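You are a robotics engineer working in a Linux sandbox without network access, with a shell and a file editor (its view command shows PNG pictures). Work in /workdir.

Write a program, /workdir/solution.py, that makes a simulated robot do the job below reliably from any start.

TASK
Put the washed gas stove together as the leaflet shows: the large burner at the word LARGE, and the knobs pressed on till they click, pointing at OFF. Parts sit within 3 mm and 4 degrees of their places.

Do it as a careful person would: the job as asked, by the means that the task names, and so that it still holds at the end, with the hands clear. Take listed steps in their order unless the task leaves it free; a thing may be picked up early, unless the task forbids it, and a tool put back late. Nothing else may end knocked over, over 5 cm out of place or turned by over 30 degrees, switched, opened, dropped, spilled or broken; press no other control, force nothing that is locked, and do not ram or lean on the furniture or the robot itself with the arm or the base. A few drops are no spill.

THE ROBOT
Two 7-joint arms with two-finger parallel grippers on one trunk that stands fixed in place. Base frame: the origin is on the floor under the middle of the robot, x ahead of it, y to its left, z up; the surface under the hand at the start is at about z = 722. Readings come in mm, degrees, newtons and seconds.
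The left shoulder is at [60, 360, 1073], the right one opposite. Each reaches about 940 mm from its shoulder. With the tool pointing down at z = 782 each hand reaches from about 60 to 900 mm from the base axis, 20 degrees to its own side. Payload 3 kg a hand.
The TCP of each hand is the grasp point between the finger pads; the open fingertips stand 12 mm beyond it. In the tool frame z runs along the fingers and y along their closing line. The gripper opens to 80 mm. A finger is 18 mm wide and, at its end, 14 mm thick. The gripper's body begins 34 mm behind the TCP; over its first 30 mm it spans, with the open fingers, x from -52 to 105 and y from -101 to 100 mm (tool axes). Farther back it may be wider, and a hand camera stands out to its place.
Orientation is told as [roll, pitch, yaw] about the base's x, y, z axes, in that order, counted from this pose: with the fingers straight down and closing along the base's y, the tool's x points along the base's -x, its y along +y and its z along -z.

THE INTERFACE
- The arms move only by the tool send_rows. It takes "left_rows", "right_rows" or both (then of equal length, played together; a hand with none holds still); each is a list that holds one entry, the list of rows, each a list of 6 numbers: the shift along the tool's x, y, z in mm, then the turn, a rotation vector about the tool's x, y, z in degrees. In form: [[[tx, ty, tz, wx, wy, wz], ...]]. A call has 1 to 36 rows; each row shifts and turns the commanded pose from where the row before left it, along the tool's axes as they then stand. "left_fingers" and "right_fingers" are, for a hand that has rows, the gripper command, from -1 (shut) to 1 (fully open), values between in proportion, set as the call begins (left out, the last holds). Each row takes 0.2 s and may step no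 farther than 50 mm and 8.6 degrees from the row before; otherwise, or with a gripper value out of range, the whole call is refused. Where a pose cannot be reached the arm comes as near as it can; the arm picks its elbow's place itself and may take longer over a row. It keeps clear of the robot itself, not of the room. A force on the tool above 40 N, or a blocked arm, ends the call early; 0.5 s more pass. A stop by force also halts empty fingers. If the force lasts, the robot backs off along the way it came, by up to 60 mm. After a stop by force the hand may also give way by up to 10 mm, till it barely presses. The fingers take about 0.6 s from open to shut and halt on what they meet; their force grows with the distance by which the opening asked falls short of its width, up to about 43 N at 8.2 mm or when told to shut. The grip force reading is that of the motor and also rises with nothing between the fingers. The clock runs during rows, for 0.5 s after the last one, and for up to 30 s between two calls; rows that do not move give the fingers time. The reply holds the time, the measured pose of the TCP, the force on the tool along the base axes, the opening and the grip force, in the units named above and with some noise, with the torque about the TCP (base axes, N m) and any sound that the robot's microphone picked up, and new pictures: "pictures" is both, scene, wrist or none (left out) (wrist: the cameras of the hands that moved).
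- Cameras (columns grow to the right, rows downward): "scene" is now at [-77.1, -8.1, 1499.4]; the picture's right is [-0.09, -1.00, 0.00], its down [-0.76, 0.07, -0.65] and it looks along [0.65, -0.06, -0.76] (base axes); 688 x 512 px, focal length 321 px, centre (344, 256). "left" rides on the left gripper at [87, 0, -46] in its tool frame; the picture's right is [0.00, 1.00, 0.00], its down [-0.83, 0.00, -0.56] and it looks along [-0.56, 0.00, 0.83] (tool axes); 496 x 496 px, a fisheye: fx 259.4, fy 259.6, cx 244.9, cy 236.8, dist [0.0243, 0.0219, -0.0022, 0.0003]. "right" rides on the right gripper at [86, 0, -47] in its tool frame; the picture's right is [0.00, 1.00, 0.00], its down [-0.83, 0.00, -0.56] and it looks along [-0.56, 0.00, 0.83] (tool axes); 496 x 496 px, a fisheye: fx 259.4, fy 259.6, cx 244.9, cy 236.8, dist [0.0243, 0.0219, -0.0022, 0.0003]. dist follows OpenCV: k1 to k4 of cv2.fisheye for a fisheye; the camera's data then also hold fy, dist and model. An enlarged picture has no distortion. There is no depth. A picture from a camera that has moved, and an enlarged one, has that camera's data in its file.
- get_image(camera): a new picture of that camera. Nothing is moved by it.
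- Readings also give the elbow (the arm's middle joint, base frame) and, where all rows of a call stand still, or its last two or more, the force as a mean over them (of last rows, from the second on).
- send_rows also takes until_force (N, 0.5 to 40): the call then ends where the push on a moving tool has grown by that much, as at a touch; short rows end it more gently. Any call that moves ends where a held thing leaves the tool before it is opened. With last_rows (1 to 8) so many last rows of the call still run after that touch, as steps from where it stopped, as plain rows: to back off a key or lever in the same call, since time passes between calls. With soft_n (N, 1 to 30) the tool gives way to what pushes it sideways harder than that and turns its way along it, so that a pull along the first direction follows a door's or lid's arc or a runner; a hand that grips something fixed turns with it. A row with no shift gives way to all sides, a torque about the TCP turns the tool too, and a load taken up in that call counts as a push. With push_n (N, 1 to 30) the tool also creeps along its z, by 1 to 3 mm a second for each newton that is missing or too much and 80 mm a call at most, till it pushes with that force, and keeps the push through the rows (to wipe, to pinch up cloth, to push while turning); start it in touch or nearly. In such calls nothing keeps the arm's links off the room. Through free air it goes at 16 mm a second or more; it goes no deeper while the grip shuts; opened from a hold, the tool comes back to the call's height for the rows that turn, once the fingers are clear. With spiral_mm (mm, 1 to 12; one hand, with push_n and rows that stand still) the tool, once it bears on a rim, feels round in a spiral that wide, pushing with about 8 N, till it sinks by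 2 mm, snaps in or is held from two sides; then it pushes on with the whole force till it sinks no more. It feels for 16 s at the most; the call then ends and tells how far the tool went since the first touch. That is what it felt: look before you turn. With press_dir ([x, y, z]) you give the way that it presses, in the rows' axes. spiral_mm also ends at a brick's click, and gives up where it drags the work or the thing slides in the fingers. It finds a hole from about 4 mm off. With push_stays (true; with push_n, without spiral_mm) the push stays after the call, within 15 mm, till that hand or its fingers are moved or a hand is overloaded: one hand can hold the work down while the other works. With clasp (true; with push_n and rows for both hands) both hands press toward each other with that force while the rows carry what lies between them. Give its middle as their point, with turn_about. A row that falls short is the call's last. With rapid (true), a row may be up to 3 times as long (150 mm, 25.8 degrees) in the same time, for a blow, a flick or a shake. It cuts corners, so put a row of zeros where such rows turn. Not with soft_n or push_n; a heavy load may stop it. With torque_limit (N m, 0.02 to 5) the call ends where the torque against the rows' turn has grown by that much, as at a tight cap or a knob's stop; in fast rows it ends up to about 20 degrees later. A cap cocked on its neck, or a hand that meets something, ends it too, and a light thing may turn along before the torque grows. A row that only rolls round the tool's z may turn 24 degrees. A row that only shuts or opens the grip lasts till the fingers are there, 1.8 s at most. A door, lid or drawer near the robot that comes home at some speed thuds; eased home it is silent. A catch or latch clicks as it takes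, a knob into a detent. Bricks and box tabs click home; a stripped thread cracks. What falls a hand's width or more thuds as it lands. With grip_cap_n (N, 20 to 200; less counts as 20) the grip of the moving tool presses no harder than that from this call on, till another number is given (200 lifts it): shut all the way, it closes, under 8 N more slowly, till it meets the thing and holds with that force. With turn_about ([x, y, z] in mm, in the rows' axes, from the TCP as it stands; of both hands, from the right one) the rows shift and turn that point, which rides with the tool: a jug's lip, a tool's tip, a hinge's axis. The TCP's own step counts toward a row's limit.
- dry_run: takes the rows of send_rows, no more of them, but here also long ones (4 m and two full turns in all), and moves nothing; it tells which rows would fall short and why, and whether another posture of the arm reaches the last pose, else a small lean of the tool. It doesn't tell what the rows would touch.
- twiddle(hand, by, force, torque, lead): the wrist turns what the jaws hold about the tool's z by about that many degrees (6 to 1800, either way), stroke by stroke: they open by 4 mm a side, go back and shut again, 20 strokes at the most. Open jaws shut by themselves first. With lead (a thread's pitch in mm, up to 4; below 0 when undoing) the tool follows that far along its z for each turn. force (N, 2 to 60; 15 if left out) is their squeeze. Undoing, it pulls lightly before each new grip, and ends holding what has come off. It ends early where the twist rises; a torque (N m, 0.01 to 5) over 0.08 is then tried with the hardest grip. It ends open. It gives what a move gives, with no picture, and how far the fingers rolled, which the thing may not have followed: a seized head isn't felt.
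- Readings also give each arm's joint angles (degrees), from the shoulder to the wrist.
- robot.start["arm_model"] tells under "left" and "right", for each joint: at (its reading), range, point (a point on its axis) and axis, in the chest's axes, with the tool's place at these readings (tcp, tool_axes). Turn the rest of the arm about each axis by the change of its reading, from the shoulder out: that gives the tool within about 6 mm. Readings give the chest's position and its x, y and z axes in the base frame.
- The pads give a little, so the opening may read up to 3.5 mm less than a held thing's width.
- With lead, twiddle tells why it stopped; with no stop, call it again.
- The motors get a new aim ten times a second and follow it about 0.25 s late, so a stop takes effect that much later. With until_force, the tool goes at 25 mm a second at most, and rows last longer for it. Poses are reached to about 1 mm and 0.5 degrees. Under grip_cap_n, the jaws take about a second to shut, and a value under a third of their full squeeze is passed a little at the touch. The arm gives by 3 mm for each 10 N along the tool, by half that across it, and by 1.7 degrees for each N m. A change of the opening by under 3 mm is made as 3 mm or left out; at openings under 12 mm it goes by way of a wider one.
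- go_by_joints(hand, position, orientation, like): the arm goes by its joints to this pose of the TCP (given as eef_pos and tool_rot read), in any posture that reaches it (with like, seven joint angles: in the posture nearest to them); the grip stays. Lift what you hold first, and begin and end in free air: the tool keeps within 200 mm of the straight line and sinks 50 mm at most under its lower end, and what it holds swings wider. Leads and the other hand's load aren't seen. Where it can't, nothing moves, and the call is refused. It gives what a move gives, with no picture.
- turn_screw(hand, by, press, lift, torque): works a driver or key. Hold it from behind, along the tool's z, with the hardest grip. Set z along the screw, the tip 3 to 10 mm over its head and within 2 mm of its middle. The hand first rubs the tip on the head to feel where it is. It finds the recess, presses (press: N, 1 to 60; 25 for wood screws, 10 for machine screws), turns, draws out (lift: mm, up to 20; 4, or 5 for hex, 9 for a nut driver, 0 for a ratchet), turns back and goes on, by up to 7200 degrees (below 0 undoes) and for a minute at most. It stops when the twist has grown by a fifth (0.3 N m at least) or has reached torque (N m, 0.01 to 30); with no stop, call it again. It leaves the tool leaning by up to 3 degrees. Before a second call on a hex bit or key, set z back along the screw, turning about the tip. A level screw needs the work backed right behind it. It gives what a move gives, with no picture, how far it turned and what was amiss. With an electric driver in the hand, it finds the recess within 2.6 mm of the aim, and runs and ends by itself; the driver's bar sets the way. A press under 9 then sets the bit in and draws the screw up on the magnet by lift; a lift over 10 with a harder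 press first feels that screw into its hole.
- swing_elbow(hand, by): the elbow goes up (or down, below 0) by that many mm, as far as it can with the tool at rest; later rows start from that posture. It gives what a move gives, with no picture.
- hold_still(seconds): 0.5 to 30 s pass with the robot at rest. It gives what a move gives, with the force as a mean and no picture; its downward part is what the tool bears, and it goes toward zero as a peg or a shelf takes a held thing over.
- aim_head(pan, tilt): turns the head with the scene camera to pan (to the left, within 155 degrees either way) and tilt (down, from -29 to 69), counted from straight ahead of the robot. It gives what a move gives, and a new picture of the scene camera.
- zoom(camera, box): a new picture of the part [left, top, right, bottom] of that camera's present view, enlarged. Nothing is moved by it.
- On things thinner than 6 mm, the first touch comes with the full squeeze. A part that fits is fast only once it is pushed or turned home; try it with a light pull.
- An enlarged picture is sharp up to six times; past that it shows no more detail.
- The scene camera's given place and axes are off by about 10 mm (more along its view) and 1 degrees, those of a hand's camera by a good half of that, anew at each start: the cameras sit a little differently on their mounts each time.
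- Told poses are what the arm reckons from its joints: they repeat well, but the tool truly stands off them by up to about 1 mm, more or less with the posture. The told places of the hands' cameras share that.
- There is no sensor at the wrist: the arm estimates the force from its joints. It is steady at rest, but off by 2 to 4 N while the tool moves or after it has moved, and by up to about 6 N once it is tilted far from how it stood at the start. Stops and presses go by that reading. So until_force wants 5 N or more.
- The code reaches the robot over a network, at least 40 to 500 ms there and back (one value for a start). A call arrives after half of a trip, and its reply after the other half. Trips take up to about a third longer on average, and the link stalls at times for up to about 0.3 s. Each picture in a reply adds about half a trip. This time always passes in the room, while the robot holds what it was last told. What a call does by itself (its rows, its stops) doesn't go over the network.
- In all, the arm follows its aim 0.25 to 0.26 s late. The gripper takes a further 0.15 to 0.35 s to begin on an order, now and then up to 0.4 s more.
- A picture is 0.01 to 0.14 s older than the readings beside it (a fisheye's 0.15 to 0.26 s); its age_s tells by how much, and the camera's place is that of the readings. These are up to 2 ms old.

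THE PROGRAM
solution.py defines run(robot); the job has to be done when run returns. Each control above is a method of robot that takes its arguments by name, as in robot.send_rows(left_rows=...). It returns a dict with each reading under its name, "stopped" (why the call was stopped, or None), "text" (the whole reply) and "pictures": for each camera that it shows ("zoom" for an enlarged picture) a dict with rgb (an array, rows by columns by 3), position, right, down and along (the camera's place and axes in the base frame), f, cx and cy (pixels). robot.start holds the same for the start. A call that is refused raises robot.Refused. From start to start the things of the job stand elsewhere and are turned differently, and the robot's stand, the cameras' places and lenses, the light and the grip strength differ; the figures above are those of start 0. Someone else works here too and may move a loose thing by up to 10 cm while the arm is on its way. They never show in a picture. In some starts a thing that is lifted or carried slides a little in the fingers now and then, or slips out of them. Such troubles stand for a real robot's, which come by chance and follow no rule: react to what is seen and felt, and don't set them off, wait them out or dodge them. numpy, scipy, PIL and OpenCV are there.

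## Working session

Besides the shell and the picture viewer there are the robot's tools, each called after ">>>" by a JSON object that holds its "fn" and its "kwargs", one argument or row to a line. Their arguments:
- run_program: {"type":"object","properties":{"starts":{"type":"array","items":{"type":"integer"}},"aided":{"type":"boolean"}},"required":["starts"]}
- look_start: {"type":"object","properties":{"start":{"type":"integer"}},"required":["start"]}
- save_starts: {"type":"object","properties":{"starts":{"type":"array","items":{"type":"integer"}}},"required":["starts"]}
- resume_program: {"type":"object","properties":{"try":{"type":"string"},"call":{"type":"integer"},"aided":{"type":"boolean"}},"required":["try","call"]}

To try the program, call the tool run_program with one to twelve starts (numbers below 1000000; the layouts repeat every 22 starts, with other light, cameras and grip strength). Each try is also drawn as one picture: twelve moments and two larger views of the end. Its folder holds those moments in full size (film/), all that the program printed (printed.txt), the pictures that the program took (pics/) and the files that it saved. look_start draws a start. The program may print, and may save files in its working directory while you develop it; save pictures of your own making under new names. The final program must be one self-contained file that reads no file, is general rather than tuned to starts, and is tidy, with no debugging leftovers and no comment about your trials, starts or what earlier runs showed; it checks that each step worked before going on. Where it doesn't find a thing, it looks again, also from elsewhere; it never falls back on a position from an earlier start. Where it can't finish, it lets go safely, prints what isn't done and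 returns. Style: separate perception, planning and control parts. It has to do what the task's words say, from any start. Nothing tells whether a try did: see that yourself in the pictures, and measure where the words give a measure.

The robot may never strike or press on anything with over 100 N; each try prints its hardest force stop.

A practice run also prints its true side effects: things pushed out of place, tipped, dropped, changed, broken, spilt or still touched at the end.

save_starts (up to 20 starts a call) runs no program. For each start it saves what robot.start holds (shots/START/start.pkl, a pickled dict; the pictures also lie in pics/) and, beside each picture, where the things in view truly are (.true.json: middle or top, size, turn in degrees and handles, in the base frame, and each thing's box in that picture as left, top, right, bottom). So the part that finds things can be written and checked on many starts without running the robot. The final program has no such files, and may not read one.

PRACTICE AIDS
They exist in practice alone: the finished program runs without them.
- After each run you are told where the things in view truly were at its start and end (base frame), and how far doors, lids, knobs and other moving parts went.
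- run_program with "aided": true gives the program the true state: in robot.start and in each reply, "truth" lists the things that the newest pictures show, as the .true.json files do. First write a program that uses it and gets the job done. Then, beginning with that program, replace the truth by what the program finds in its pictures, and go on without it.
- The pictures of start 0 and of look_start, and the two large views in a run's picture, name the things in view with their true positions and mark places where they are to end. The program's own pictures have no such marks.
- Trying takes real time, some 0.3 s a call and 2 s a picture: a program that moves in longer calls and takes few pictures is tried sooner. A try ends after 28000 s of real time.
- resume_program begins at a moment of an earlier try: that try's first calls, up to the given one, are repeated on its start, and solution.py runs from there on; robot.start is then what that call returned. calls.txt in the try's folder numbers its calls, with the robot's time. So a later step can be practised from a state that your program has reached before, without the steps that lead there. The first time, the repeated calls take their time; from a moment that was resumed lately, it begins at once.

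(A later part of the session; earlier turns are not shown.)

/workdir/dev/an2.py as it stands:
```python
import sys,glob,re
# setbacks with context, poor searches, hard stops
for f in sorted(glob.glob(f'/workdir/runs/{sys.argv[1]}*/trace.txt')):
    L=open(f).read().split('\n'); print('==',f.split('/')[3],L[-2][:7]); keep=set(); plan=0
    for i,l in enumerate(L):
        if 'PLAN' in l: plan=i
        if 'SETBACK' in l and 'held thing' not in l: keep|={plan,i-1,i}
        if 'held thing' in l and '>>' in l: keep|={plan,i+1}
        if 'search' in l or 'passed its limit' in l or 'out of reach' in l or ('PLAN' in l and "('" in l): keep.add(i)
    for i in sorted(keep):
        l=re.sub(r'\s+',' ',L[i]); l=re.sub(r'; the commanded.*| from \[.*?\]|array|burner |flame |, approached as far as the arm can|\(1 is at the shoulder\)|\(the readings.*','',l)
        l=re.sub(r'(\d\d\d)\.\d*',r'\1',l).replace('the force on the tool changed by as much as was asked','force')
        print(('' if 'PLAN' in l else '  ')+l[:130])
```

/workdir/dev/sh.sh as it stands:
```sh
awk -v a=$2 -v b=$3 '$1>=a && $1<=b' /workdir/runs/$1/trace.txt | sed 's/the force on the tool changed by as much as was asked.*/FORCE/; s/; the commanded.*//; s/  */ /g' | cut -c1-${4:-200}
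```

>>> {"fn": "run_program", "kwargs": {
  "starts": [168,159,160,161,162,163,164,165]
}}

```text
start 168: the program ran to its end; ended at 1033 s after 490 calls; force stops 0; side effects: none; picture: runs/036_start168/film.png
truly, at the start (base frame, mm): drip pan middle [504.0, 321.0, 723.0], turned -89.0 degrees; large burner base middle [839.0, 83.0, 733.0], turned -100.0 degrees; large flame ring middle [771.0, -172.0, 725.0], turned -76.0 degrees; large burner cap middle [508.0, 530.0, 724.0], turned 122.0 degrees; pan support middle [364.0, -428.0, 747.0], turned -94.0 degrees; drip pan middle [711.0, 282.0, 723.0], turned -101.0 degrees; small burner base middle [896.0, 196.0, 733.0], turned 63.0 degrees; small flame ring middle [771.0, -299.0, 725.0], turned -99.0 degrees; small burner cap middle [641.0, 463.0, 724.0], turned 90.0 degrees; pan support middle [522.0, -480.0, 747.0], turned -98.0 degrees; drip pan middle [918.0, 341.0, 723.0], turned 90.0 degrees; small burner base middle [819.0, -39.0, 733.0], turned 176.0 degrees; small flame ring middle [656.0, -447.0, 725.0], turned -87.0 degrees; small burner cap middle [804.0, 439.0, 724.0], turned 79.0 degrees; pan support middle [751.0, -626.0, 747.0], turned 161.0 degrees; stove knob middle [330.0, -675.0, 731.0], turned -171.0 degrees
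truly, at the end (base frame, mm): drip pan middle [487.0, -263.0, 795.0], turned -129.0 degrees; large burner base middle [555.0, 111.0, 807.0], turned -110.0 degrees; large flame ring middle [555.0, 111.0, 827.0], turned -131.0 degrees; large burner cap middle [556.0, 111.0, 835.0], turned 66.0 degrees; pan support middle [555.0, 112.0, 822.0], turned -10.0 degrees; drip pan middle [606.0, -91.0, 795.0], turned -122.0 degrees; small burner base middle [604.0, -91.0, 807.0], turned 37.0 degrees; small flame ring middle [488.0, -263.0, 827.0], turned -94.0 degrees; small burner cap middle [488.0, -263.0, 835.0], turned 19.0 degrees; pan support middle [488.0, -262.0, 822.0], turned -100.0 degrees; drip pan middle [555.0, 111.0, 795.0], turned 64.0 degrees; small burner base middle [487.0, -263.0, 807.0], turned 165.0 degrees; small flame ring middle [605.0, -91.0, 827.0], turned -154.0 degrees; small burner cap middle [605.0, -91.0, 835.0], turned 39.0 degrees; pan support middle [606.0, -91.0, 822.0], turned 170.0 degrees; stove knob middle [443.0, 5.0, 805.0], turned -100.0 degrees
Setback: the right arm was stopped (stopped in row 12 (right hand): the held thing left the tool; the commanded pose is now the measured one).
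The stove is put together.

start 159: the program ran to its end; ended at 1125 s after 565 calls; force stops 0; side effects: none; picture: runs/036_start159/film.png
truly, at the start (base frame, mm): drip pan middle [387.0, 386.0, 728.0], turned -84.0 degrees; large burner base middle [752.0, 250.0, 737.0], turned 94.0 degrees; large flame ring middle [747.0, -92.0, 729.0], turned -104.0 degrees; large burner cap middle [587.0, 551.0, 729.0], turned -44.0 degrees; pan support middle [381.0, -459.0, 752.0], turned -168.0 degrees; drip pan middle [578.0, 375.0, 728.0], turned 170.0 degrees; small burner base middle [773.0, 153.0, 737.0], turned -113.0 degrees; small flame ring middle [759.0, -230.0, 729.0], turned -91.0 degrees; small burner cap middle [437.0, 521.0, 729.0], turned -123.0 degrees; pan support middle [607.0, -455.0, 752.0], turned -80.0 degrees; drip pan middle [877.0, 394.0, 728.0], turned -82.0 degrees; small burner base middle [782.0, 53.0, 737.0], turned -67.0 degrees; small flame ring middle [820.0, -499.0, 729.0], turned -148.0 degrees; small burner cap middle [337.0, 561.0, 729.0], turned 114.0 degrees; pan support middle [906.0, -355.0, 752.0], turned -12.0 degrees; stove knob middle [342.0, -666.0, 735.0], turned -142.0 degrees
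truly, at the end (base frame, mm): drip pan middle [472.0, -214.0, 800.0], turned -141.0 degrees; large burner base middle [478.0, 166.0, 811.0], turned 63.0 degrees; large flame ring middle [478.0, 166.0, 831.0], turned -152.0 degrees; large burner cap middle [479.0, 166.0, 840.0], turned -90.0 degrees; pan support middle [478.0, 167.0, 827.0], turned -91.0 degrees; drip pan middle [479.0, 166.0, 800.0], turned 139.0 degrees; small burner base middle [560.0, -26.0, 811.0], turned -144.0 degrees; small flame ring middle [560.0, -26.0, 831.0], turned -62.0 degrees; small burner cap middle [560.0, -25.0, 840.0], turned 178.0 degrees; pan support middle [472.0, -213.0, 827.0], turned -91.0 degrees; drip pan middle [560.0, -26.0, 800.0], turned -118.0 degrees; small burner base middle [472.0, -215.0, 811.0], turned -160.0 degrees; small flame ring middle [472.0, -214.0, 831.0], turned -119.0 degrees; small burner cap middle [472.0, -214.0, 840.0], turned 23.0 degrees; pan support middle [560.0, -24.0, 827.0], turned -1.0 degrees; stove knob middle [382.0, -88.0, 809.0], turned -91.0 degrees
Setback: the left arm was stopped (stopped in row 5 (left hand): the held thing left the tool; the commanded pose is now the measured one).
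Setback: the small burner cap is no longer where it was seen.
Setback: the right arm was stopped (stopped in row 7 (right hand): the held thing left the tool; the commanded pose is now the measured one).
The stove is put together.

start 160: the program ran to its end; ended at 879 s after 495 calls; force stops 0; side effects: none; picture: runs/036_start160/film.png
truly, at the start (base frame, mm): drip pan middle [492.0, 426.0, 737.0], turned -74.0 degrees; large burner base middle [792.0, 251.0, 746.0], turned -91.0 degrees; large flame ring middle [782.0, -63.0, 738.0], turned -89.0 degrees; large burner cap middle [381.0, 609.0, 738.0], turned 6.0 degrees; pan support middle [411.0, -424.0, 761.0], turned -83.0 degrees; drip pan middle [693.0, 411.0, 737.0], turned -84.0 degrees; small burner base middle [759.0, 173.0, 746.0], turned 4.0 degrees; small flame ring middle [783.0, -153.0, 738.0], turned -74.0 degrees; small burner cap middle [508.0, 588.0, 738.0], turned 98.0 degrees; pan support middle [602.0, -389.0, 761.0], turned -92.0 degrees; drip pan middle [928.0, 416.0, 737.0], turned -158.0 degrees; small burner base middle [785.0, 62.0, 746.0], turned -149.0 degrees; small flame ring middle [763.0, -247.0, 738.0], turned -45.0 degrees; small burner cap middle [690.0, 557.0, 738.0], turned 96.0 degrees; pan support middle [825.0, -423.0, 761.0], turned 88.0 degrees; stove knob middle [369.0, -564.0, 744.0], turned 144.0 degrees
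truly, at the end (base frame, mm): drip pan middle [503.0, -180.0, 809.0], turned -135.0 degrees; large burner base middle [507.0, 200.0, 820.0], turned -107.0 degrees; large flame ring middle [507.0, 200.0, 840.0], turned -30.0 degrees; large burner cap middle [508.0, 200.0, 849.0], turned -55.0 degrees; pan support middle [507.0, 201.0, 836.0], turned 0.0 degrees; drip pan middle [507.0, 200.0, 809.0], turned -112.0 degrees; small burner base middle [502.0, -181.0, 820.0], turned 63.0 degrees; small flame ring middle [503.0, -181.0, 840.0], turned -60.0 degrees; small burner cap middle [590.0, 9.0, 849.0], turned 38.0 degrees; pan support middle [503.0, -180.0, 836.0], turned -91.0 degrees; drip pan middle [589.0, 9.0, 809.0], turned 171.0 degrees; small burner base middle [589.0, 9.0, 820.0], turned -180.0 degrees; small flame ring middle [590.0, 8.0, 840.0], turned -61.0 degrees; small burner cap middle [503.0, -180.0, 849.0], turned 21.0 degrees; pan support middle [591.0, 9.0, 836.0], turned 89.0 degrees; stove knob middle [414.0, 75.0, 818.0], turned -91.0 degrees
The pan support at the left burner needs centring.
The stove is put together.

start 161: the program ran to its end; ended at 898 s after 459 calls; force stops 0; side effects: none; picture: runs/036_start161/film.png
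truly, at the start (base frame, mm): drip pan middle [423.0, 491.0, 720.0], turned -88.0 degrees; large burner base middle [826.0, 409.0, 729.0], turned -65.0 degrees; large flame ring middle [811.0, 83.0, 721.0], turned -81.0 degrees; large burner cap middle [526.0, 743.0, 721.0], turned 85.0 degrees; pan support middle [455.0, -270.0, 744.0], turned -99.0 degrees; drip pan middle [632.0, 543.0, 720.0], turned -89.0 degrees; small burner base middle [779.0, 260.0, 729.0], turned 99.0 degrees; small flame ring middle [838.0, -96.0, 721.0], turned -79.0 degrees; small burner cap middle [610.0, 688.0, 721.0], turned -19.0 degrees; pan support middle [682.0, -304.0, 744.0], turned -87.0 degrees; drip pan middle [867.0, 609.0, 720.0], turned -54.0 degrees; small burner base middle [803.0, 173.0, 729.0], turned -87.0 degrees; small flame ring middle [822.0, -201.0, 721.0], turned 0.0 degrees; small burner cap middle [398.0, 675.0, 721.0], turned 153.0 degrees; pan support middle [933.0, -326.0, 744.0], turned 81.0 degrees; stove knob middle [476.0, -458.0, 727.0], turned 13.0 degrees
truly, at the end (base frame, mm): drip pan middle [532.0, 307.0, 792.0], turned -103.0 degrees; large burner base middle [531.0, 307.0, 803.0], turned -77.0 degrees; large flame ring middle [531.0, 307.0, 823.0], turned -68.0 degrees; large burner cap middle [531.0, 308.0, 832.0], turned 42.0 degrees; pan support middle [546.0, -73.0, 819.0], turned -87.0 degrees; drip pan middle [625.0, 121.0, 792.0], turned -132.0 degrees; small burner base middle [624.0, 121.0, 803.0], turned -153.0 degrees; small flame ring middle [624.0, 122.0, 823.0], turned -61.0 degrees; small burner cap middle [624.0, 121.0, 832.0], turned -76.0 degrees; pan support middle [625.0, 122.0, 819.0], turned -87.0 degrees;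 drip pan middle [547.0, -73.0, 792.0], turned -111.0 degrees; small burner base middle [547.0, -73.0, 803.0], turned -24.0 degrees; small flame ring middle [547.0, -73.0, 823.0], turned -13.0 degrees; small burner cap middle [547.0, -72.0, 832.0], turned 66.0 degrees; pan support middle [532.0, 309.0, 819.0], turned 92.0 degrees; stove knob middle [447.0, 113.0, 801.0], turned -88.0 degrees
The stove is put together.

start 162: the program ran to its end; ended at 859 s after 435 calls; force stops 0; side effects: none; picture: runs/036_start162/film.png
truly, at the start (base frame, mm): drip pan middle [381.0, 349.0, 719.0], turned -90.0 degrees; large burner base middle [764.0, 240.0, 729.0], turned -90.0 degrees; large flame ring middle [759.0, -121.0, 721.0], turned -67.0 degrees; large burner cap middle [324.0, 504.0, 720.0], turned -39.0 degrees; pan support middle [418.0, -402.0, 743.0], turned -89.0 degrees; drip pan middle [567.0, 357.0, 719.0], turned -86.0 degrees; small burner base middle [763.0, 104.0, 729.0], turned -63.0 degrees; small flame ring middle [765.0, -218.0, 721.0], turned 166.0 degrees; small burner cap middle [508.0, 501.0, 720.0], turned -121.0 degrees; pan support middle [625.0, -414.0, 743.0], turned -85.0 degrees; drip pan middle [874.0, 387.0, 719.0], turned 16.0 degrees; small burner base middle [766.0, -18.0, 729.0], turned 22.0 degrees; small flame ring middle [773.0, -330.0, 721.0], turned 86.0 degrees; small burner cap middle [692.0, 408.0, 720.0], turned -159.0 degrees; pan support middle [851.0, -492.0, 743.0], turned 40.0 degrees; stove knob middle [423.0, -604.0, 727.0], turned 54.0 degrees
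truly, at the end (base frame, mm): drip pan middle [581.0, -17.0, 791.0], turned -117.0 degrees; large burner base middle [490.0, 169.0, 803.0], turned -118.0 degrees; large flame ring middle [490.0, 170.0, 823.0], turned -155.0 degrees; large burner cap middle [490.0, 171.0, 831.0], turned -97.0 degrees; pan support middle [581.0, -16.0, 818.0], turned -88.0 degrees; drip pan middle [504.0, -210.0, 791.0], turned -129.0 degrees; small burner base middle [581.0, -18.0, 803.0], turned -93.0 degrees; small flame ring middle [503.0, -210.0, 823.0], turned 168.0 degrees; small burner cap middle [582.0, -18.0, 831.0], turned -179.0 degrees; pan support middle [503.0, -209.0, 818.0], turned -88.0 degrees; drip pan middle [490.0, 170.0, 791.0], turned -12.0 degrees; small burner base middle [503.0, -210.0, 803.0], turned -51.0 degrees; small flame ring middle [581.0, -18.0, 823.0], turned 28.0 degrees; small burner cap middle [504.0, -210.0, 831.0], turned 143.0 degrees; pan support middle [489.0, 170.0, 818.0], turned 92.0 degrees; stove knob middle [407.0, -89.0, 800.0], turned -88.0 degrees
The stove is put together.

start 163: the program ran to its end; ended at 886 s after 470 calls; force stops 0; side effects: none; picture: runs/036_start163/film.png
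truly, at the start (base frame, mm): drip pan middle [431.0, 334.0, 719.0], turned 168.0 degrees; large burner base middle [773.0, 116.0, 729.0], turned 99.0 degrees; large flame ring middle [800.0, -111.0, 721.0], turned -95.0 degrees; large burner cap middle [390.0, 541.0, 720.0], turned -69.0 degrees; pan support middle [442.0, -510.0, 743.0], turned -46.0 degrees; drip pan middle [609.0, 540.0, 719.0], turned 106.0 degrees; small burner base middle [855.0, 253.0, 729.0], turned -65.0 degrees; small flame ring middle [787.0, -207.0, 721.0], turned 42.0 degrees; small burner cap middle [711.0, 232.0, 720.0], turned 21.0 degrees; pan support middle [736.0, -436.0, 743.0], turned -177.0 degrees; drip pan middle [744.0, 370.0, 719.0], turned -78.0 degrees; small burner base middle [796.0, -10.0, 729.0], turned -12.0 degrees; small flame ring middle [889.0, -291.0, 721.0], turned -106.0 degrees; small burner cap middle [302.0, 515.0, 720.0], turned 36.0 degrees; pan support middle [913.0, -455.0, 743.0], turned 104.0 degrees; stove knob middle [492.0, -653.0, 727.0], turned 80.0 degrees
truly, at the end (base frame, mm): drip pan middle [596.0, -62.0, 791.0], turned 132.0 degrees; large burner base middle [481.0, 110.0, 803.0], turned 48.0 degrees; large flame ring middle [480.0, 110.0, 823.0], turned -145.0 degrees; large burner cap middle [480.0, 109.0, 831.0], turned -119.0 degrees; pan support middle [597.0, -63.0, 818.0], turned 9.0 degrees; drip pan middle [481.0, 110.0, 791.0], turned 55.0 degrees; small burner base middle [595.0, -63.0, 803.0], turned -70.0 degrees; small flame ring middle [543.0, -265.0, 823.0], turned -84.0 degrees; small burner cap middle [595.0, -63.0, 831.0], turned 60.0 degrees; pan support middle [543.0, -263.0, 818.0], turned -171.0 degrees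; drip pan middle [543.0, -264.0, 791.0], turned -128.0 degrees; small burner base middle [543.0, -265.0, 803.0], turned -33.0 degrees; small flame ring middle [595.0, -63.0, 823.0], turned -81.0 degrees; small burner cap middle [543.0, -264.0, 831.0], turned 135.0 degrees; pan support middle [481.0, 110.0, 818.0], turned 10.0 degrees; stove knob middle [410.0, -28.0, 800.0], turned -81.0 degrees
Setback: the large burner cap is no longer where it was seen.
The stove is put together.

start 164: the program ran to its end; ended at 1045 s after 492 calls; force stops 0; side effects: none; picture: runs/036_start164/film.png
truly, at the start (base frame, mm): drip pan middle [401.0, 516.0, 720.0], turned -96.0 degrees; large burner base middle [600.0, 444.0, 730.0], turned 94.0 degrees; large flame ring middle [717.0, 50.0, 722.0], turned -108.0 degrees; large burner cap middle [391.0, 720.0, 721.0], turned 179.0 degrees; pan support middle [368.0, -276.0, 744.0], turned 173.0 degrees; drip pan middle [649.0, 696.0, 720.0], turned -9.0 degrees; small burner base middle [758.0, 282.0, 730.0], turned 81.0 degrees; small flame ring middle [705.0, -120.0, 722.0], turned 21.0 degrees; small burner cap middle [568.0, 547.0, 721.0], turned -85.0 degrees; pan support middle [545.0, -289.0, 744.0], turned -76.0 degrees; drip pan middle [814.0, 479.0, 720.0], turned -63.0 degrees; small burner base middle [742.0, 137.0, 730.0], turned -96.0 degrees; small flame ring middle [824.0, -199.0, 722.0], turned 87.0 degrees; small burner cap middle [478.0, 643.0, 721.0], turned -1.0 degrees; pan support middle [785.0, -350.0, 744.0], turned -63.0 degrees; stove knob middle [335.0, -386.0, 728.0], turned 95.0 degrees
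truly, at the end (base frame, mm): drip pan middle [476.0, 304.0, 792.0], turned -113.0 degrees; large burner base middle [477.0, 303.0, 804.0], turned 17.0 degrees; large flame ring middle [476.0, 303.0, 824.0], turned -5.0 degrees; large burner cap middle [476.0, 303.0, 832.0], turned 143.0 degrees; pan support middle [555.0, 109.0, 819.0], turned 178.0 degrees; drip pan middle [460.0, -78.0, 792.0], turned -86.0 degrees; small burner base middle [553.0, 110.0, 804.0], turned 64.0 degrees; small flame ring middle [461.0, -76.0, 824.0], turned -26.0 degrees; small burner cap middle [553.0, 110.0, 832.0], turned -129.0 degrees; pan support middle [460.0, -77.0, 819.0], turned -93.0 degrees; drip pan middle [554.0, 110.0, 792.0], turned -130.0 degrees; small burner base middle [460.0, -77.0, 804.0], turned -39.0 degrees; small flame ring middle [553.0, 110.0, 824.0], turned 130.0 degrees; small burner cap middle [460.0, -76.0, 832.0], turned -78.0 degrees; pan support middle [476.0, 304.0, 819.0], turned -2.0 degrees; stove knob middle [379.0, 182.0, 802.0], turned -92.0 degrees
Setback: the left arm was stopped (stopped in row 5 (left hand): the held thing left the tool; the commanded pose is now the measured one).
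Setback: the left arm was stopped (stopped in row 13 (left hand): the held thing left the tool; the commanded pose is now the measured one).
The stove is put together.

start 165: the program ran to its end; ended at 1016 s after 499 calls; force stops 0; side effects: none; picture: runs/036_start165/film.png
truly, at the start (base frame, mm): drip pan middle [429.0, 592.0, 724.0], turned 0.0 degrees; large burner base middle [851.0, 468.0, 733.0], turned 119.0 degrees; large flame ring middle [750.0, 115.0, 725.0], turned -166.0 degrees; large burner cap middle [489.0, 812.0, 725.0], turned -87.0 degrees; pan support middle [345.0, -190.0, 748.0], turned -81.0 degrees; drip pan middle [616.0, 548.0, 724.0], turned -96.0 degrees; small burner base middle [764.0, 359.0, 733.0], turned 139.0 degrees; small flame ring middle [761.0, 24.0, 725.0], turned -87.0 degrees; small burner cap middle [661.0, 686.0, 725.0], turned -47.0 degrees; pan support middle [543.0, -207.0, 748.0], turned -87.0 degrees; drip pan middle [818.0, 652.0, 724.0], turned -105.0 degrees; small burner base middle [787.0, 227.0, 733.0], turned -74.0 degrees; small flame ring middle [691.0, -88.0, 725.0], turned -12.0 degrees; small burner cap middle [734.0, 510.0, 725.0], turned -11.0 degrees; pan support middle [808.0, -260.0, 748.0], turned -51.0 degrees; stove knob middle [270.0, -445.0, 731.0], turned -92.0 degrees
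truly, at the end (base frame, mm): drip pan middle [564.0, 177.0, 796.0], turned -22.0 degrees; large burner base middle [502.0, 375.0, 807.0], turned 113.0 degrees; large flame ring middle [501.0, 375.0, 827.0], turned -67.0 degrees; large burner cap middle [500.0, 375.0, 836.0], turned -124.0 degrees; pan support middle [503.0, 376.0, 823.0], turned -6.0 degrees; drip pan middle [459.0, -3.0, 796.0], turned -118.0 degrees; small burner base middle [564.0, 177.0, 807.0], turned -123.0 degrees; small flame ring middle [564.0, 177.0, 827.0], turned -124.0 degrees; small burner cap middle [458.0, -2.0, 836.0], turned -114.0 degrees; pan support middle [459.0, -3.0, 823.0], turned -6.0 degrees; drip pan middle [502.0, 376.0, 796.0], turned -128.0 degrees; small burner base middle [458.0, -3.0, 807.0], turned -126.0 degrees; small flame ring middle [458.0, -3.0, 827.0], turned -94.0 degrees; small burner cap middle [563.0, 177.0, 836.0], turned -62.0 degrees; pan support middle [564.0, 176.0, 823.0], turned -7.0 degrees; stove knob middle [388.0, 197.0, 805.0], turned -97.0 degrees
Setback: the pan support is no longer where it was seen.
The pan support at the middle burner needs centring.
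The stove is put together.
```

```bash
cd /workdir && python3 dev/an2.py 036 | grep -v "^ *$" | cut -c1-110; for s in 160 165; do grep -n "PLAN.*support\|fit_resting pan support\|PLAN.*knob" runs/036_start$s/trace.txt | sed 's/  */ /g' | cut -c1-130; done
```

```text
== 036_start159 1125.3 
 308 PLAN left small base [782 52.8 720] pitch 0 cost 14 right burner
   324 at [781, 53.2, 875] [-0.3, 0.0, -23.0] F [1.8, 0.2, 0.1] o 43.2 [23. 59. 0. 56. 0. 65. 0.]
   378 #31 search small base 0.71+0.51 at [712 25.6 752] tilt 178
   419 #32 search small base 0.73+0.49 at [712 26.1 753] tilt 179
 419 PLAN left small base [712 26.1 753] pitch 170 cost 20 ('pass', ([520 , 0. , 982]))
 639 PLAN left small cap [437 520 720] pitch 0 cost 11 middle burner
   652 #60 fit_resting small cap 0.33+0.05 [-4.5 -4.8 -0.2][-0.7 -0.2 0. ]
   652 SETBACK the small cap is no longer where it was seen
   694 #64 search small cap 1.00+0.92 at [376 486 720] tilt 0
 834 PLAN right pan support [ 381 -458 720] pitch 0 cost 8 left burner
   850 at [460, -501, 808] [-0.1, 0.5, 57.1] F [-1.1, -0.2, -0.3] o 0.0 [ 7. 15. -23. 150 18. 17. -89.]
   880 #96 search pan support 0.90+0.80 at [ 408 -462 720] tilt 0
== 036_start160  878.7 
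== 036_start161  898.3 
== 036_start162  859.2 
== 036_start163  885.7 
 481 PLAN left large cap [389 540 712] pitch 0 cost 11 left burner
   495 #52 fit_resting large cap 0.22+0.03 [ 2.7 -5.8 0.1][1.6 0.8 0. ]
   495 SETBACK the large cap is no longer where it was seen
   540 #56 search large cap 0.99+0.91 at [440 504 711] tilt 0
== 036_start164 1044.5 
 148 PLAN left drip pan [812 480 713] pitch 0 cost 11 left burner
   168 at [813, 478, 835] [0.2, -0.2, -35.8] F [1.6, -0.8, 1.4] o 42.2 [-17. 56. 12. 67. -12. 57. -39.]
   187 #3 search drip pan 0.67+0.56 at [811 478 712] tilt 0
 606 PLAN left large cap [390 719 713] pitch 0 cost 11 left burner
   629 at [542, 552, 813] [0.1, -0.3, 2.4] F [1.4, 1.6, 0.9] o 3.0 [-12. 22. -9. 133 8. 24. -25.]
   658 #64 search large cap 1.00+0.90 at [537 563 711] tilt 0
== 036_start165 1015.6 
 609 PLAN right pan support [ 541 -208 716] pitch 0 cost 3 right burner
   622 #68 fit_resting pan support 0.21+-0.04 [-3.5 -4. -0.2][-0.7 0.4 0. ]
   622 SETBACK the pan support is no longer where it was seen
   668 #74 search pan support 0.92+0.78 at [ 597 -289 716 ] tilt 0
== 036_start168 1032.7 
 668 PLAN right pan support [ 749 -626 715] pitch 0 cost 2 middle burner
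   687 at [803, -545, 924] [0.2, 0.0, 26.3] F [0.8, 0.7, -0.1] o 0.0 [ 3. 53. -28. 64. 24. 68. -50.]
   724 #74 search pan support 0.87+0.82 at [ 765 -555 715] tilt 0
111: 522.1 PLAN right pan support [ 602.1 -389.4 730. ] pitch 0 cost 2 right burner
113: 535.0 #63 fit_resting pan support 0.83+0.78 [ 0.3 0. -0.1][-0. -0.3 0. ]
118: 549.7 #66 fit_resting pan support 0.81+0.59 [ 0.5 0.4 -0.4][-0. -0.6 -0. ]
120: 549.7 PLAN right pan support [ 822.5 -423.3 730. ] pitch 0 cost 3 middle burner
122: 561.9 #69 fit_resting pan support 0.84+0.76 [ 0.3 -0.1 -0.6][ 0. -0.3 -0. ]
127: 578.3 #72 fit_resting pan support 0.85+0.60 [ 1. -0.9 -0.2][ 0. -0.4 -0.6]
129: 578.3 PLAN right pan support [ 410.9 -424.4 730. ] pitch 0 cost 9 left burner
131: 589.4 #75 fit_resting pan support 0.81+0.71 [ 0.3 -0. -0.6][ 0.1 -0.3 0.1]
136: 607.4 #78 fit_resting pan support 0.81+0.62 [ 0.9 1.5 -0.2][ 0.1 -0.4 -0.4]
138: 607.4 PLAN right knob [ 456. -551.9 730. ] pitch 0 cost 6 right spindle
158: 657.4 PLAN right knob [ 627.1 -639.6 730. ] pitch 0 cost 8 middle spindle
160: 664.6 PLAN right knob [ 628. -640. 730.] pitch 0 cost 6 middle spindle
185: 716.3 PLAN right knob [ 368.8 -564.6 730. ] pitch 0 cost 6 left spindle
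209: 796.5 #99 fit_resting pan support 0.69+0.58 [-0.4 0.4 -0.2][-0.3 -0.2 0.1]
211: 798.9 #101 fit_resting pan support 0.72+0.63 [ 0.7 -0.9 0.2][-0.2 -0.1 -0.4]
213: 801.3 #103 fit_resting pan support 0.73+0.55 [ 0.9 2.1 -0.6][-0. -0.1 -0.3]
218: 816.8 PLAN right pan support [504.9 198.7 805. ] pitch 0 cost 5 left burner
219: 828.4 #108 fit_resting pan support 0.74+0.54 [-0.6 -0.6 0.1][-0.3 -0. -0.5]
220: 833.5 #109 fit_resting pan support 0.83+0.54 [ 1.3 -0.7 -0.5][-0.7 -0. 0.5]
225: 856.3 #114 fit_resting pan support 0.69+0.59 [-0.4 0.1 0.1][-0.3 -0.2 0.1]
227: 858.7 #116 fit_resting pan support 0.73+0.61 [ 0.4 -1. 0.7][-0.1 -0.2 -0.5]
229: 862.5 #118 fit_resting pan support 0.70+0.59 [ 1.4 -0.3 0.1][-0.3 0.3 0.5]
108: 577.3 PLAN right pan support [ 808.2 -260.7 716.3] pitch 0 cost 3 middle burner
110: 592.7 #62 fit_resting pan support 0.80+0.72 [ 0.2 0.2 -0.3][ 0. -0.2 -0. ]
115: 609.5 #65 fit_resting pan support 0.77+0.60 [1.1 0.1 0.1][ 0. -0.4 0.2]
117: 609.5 PLAN right pan support [ 541.9 -208.1 716.3] pitch 0 cost 3 right burner
119: 622.4 #68 fit_resting pan support 0.21+-0.04 [-3.5 -4. -0.2][-0.7 0.4 0. ]
121: 639.1 #69 fit_resting pan support 0.80+0.55 [ 1. 0.6 -0.2][0.1 0.1 0.2]
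127: 689.3 PLAN left pan support [562.2 176.5 791.3] pitch 0 cost 0 middle burner
128: 698.8 #75 fit_resting pan support 0.82+0.61 [ 0.2 -1. 0.2][0. 0.2 0.2]
129: 705.3 #76 fit_resting pan support 0.85+0.66 [-0.4 0.2 -0.4][-0. 0.2 -0.1]
131: 712.3 PLAN right pan support [ 597.6 -289.6 716.3] pitch 0 cost 3 right burner
133: 725.8 #79 fit_resting pan support 0.83+0.78 [ 0.2 0.1 -0.1][ 0.1 -0.1 0.1]
138: 743.0 #82 fit_resting pan support 0.71+0.55 [-0.1 -0.2 0.2][-0. -0.4 0.4]
140: 751.7 PLAN left pan support [ 345.5 -190.4 716.3] pitch 0 cost 9 left burner
142: 770.0 #85 fit_resting pan support 0.80+0.67 [-0.3 -0.1 -0.2][0. 0.1 0. ]
147: 788.5 #88 fit_resting pan support 0.83+0.61 [-0.1 -0.5 -0.2][0. 0.3 0.3]
149: 792.6 PLAN right knob [ 485.5 -335.9 716.3] pitch 0 cost 9 right spindle
170: 848.5 PLAN right knob [ 551.6 -381.6 716.3] pitch 0 cost 12 left spindle
199: 914.2 PLAN right knob [ 269.9 -445.5 716.3] pitch 24 cost 71 middle spindle
222: 994.5 #108 fit_resting pan support 0.76+0.59 [-0.5 -0. -0.1][0. 0.2 0.4]
224: 997.3 #110 fit_resting pan support 0.67+0.53 [-0.8 0.4 0.1][-0.1 0.2 -0.1]
226:1000.4 #112 fit_resting pan support 0.78+0.60 [-0.2 -0.6 0.1][-0. 0.2 0.1]
```

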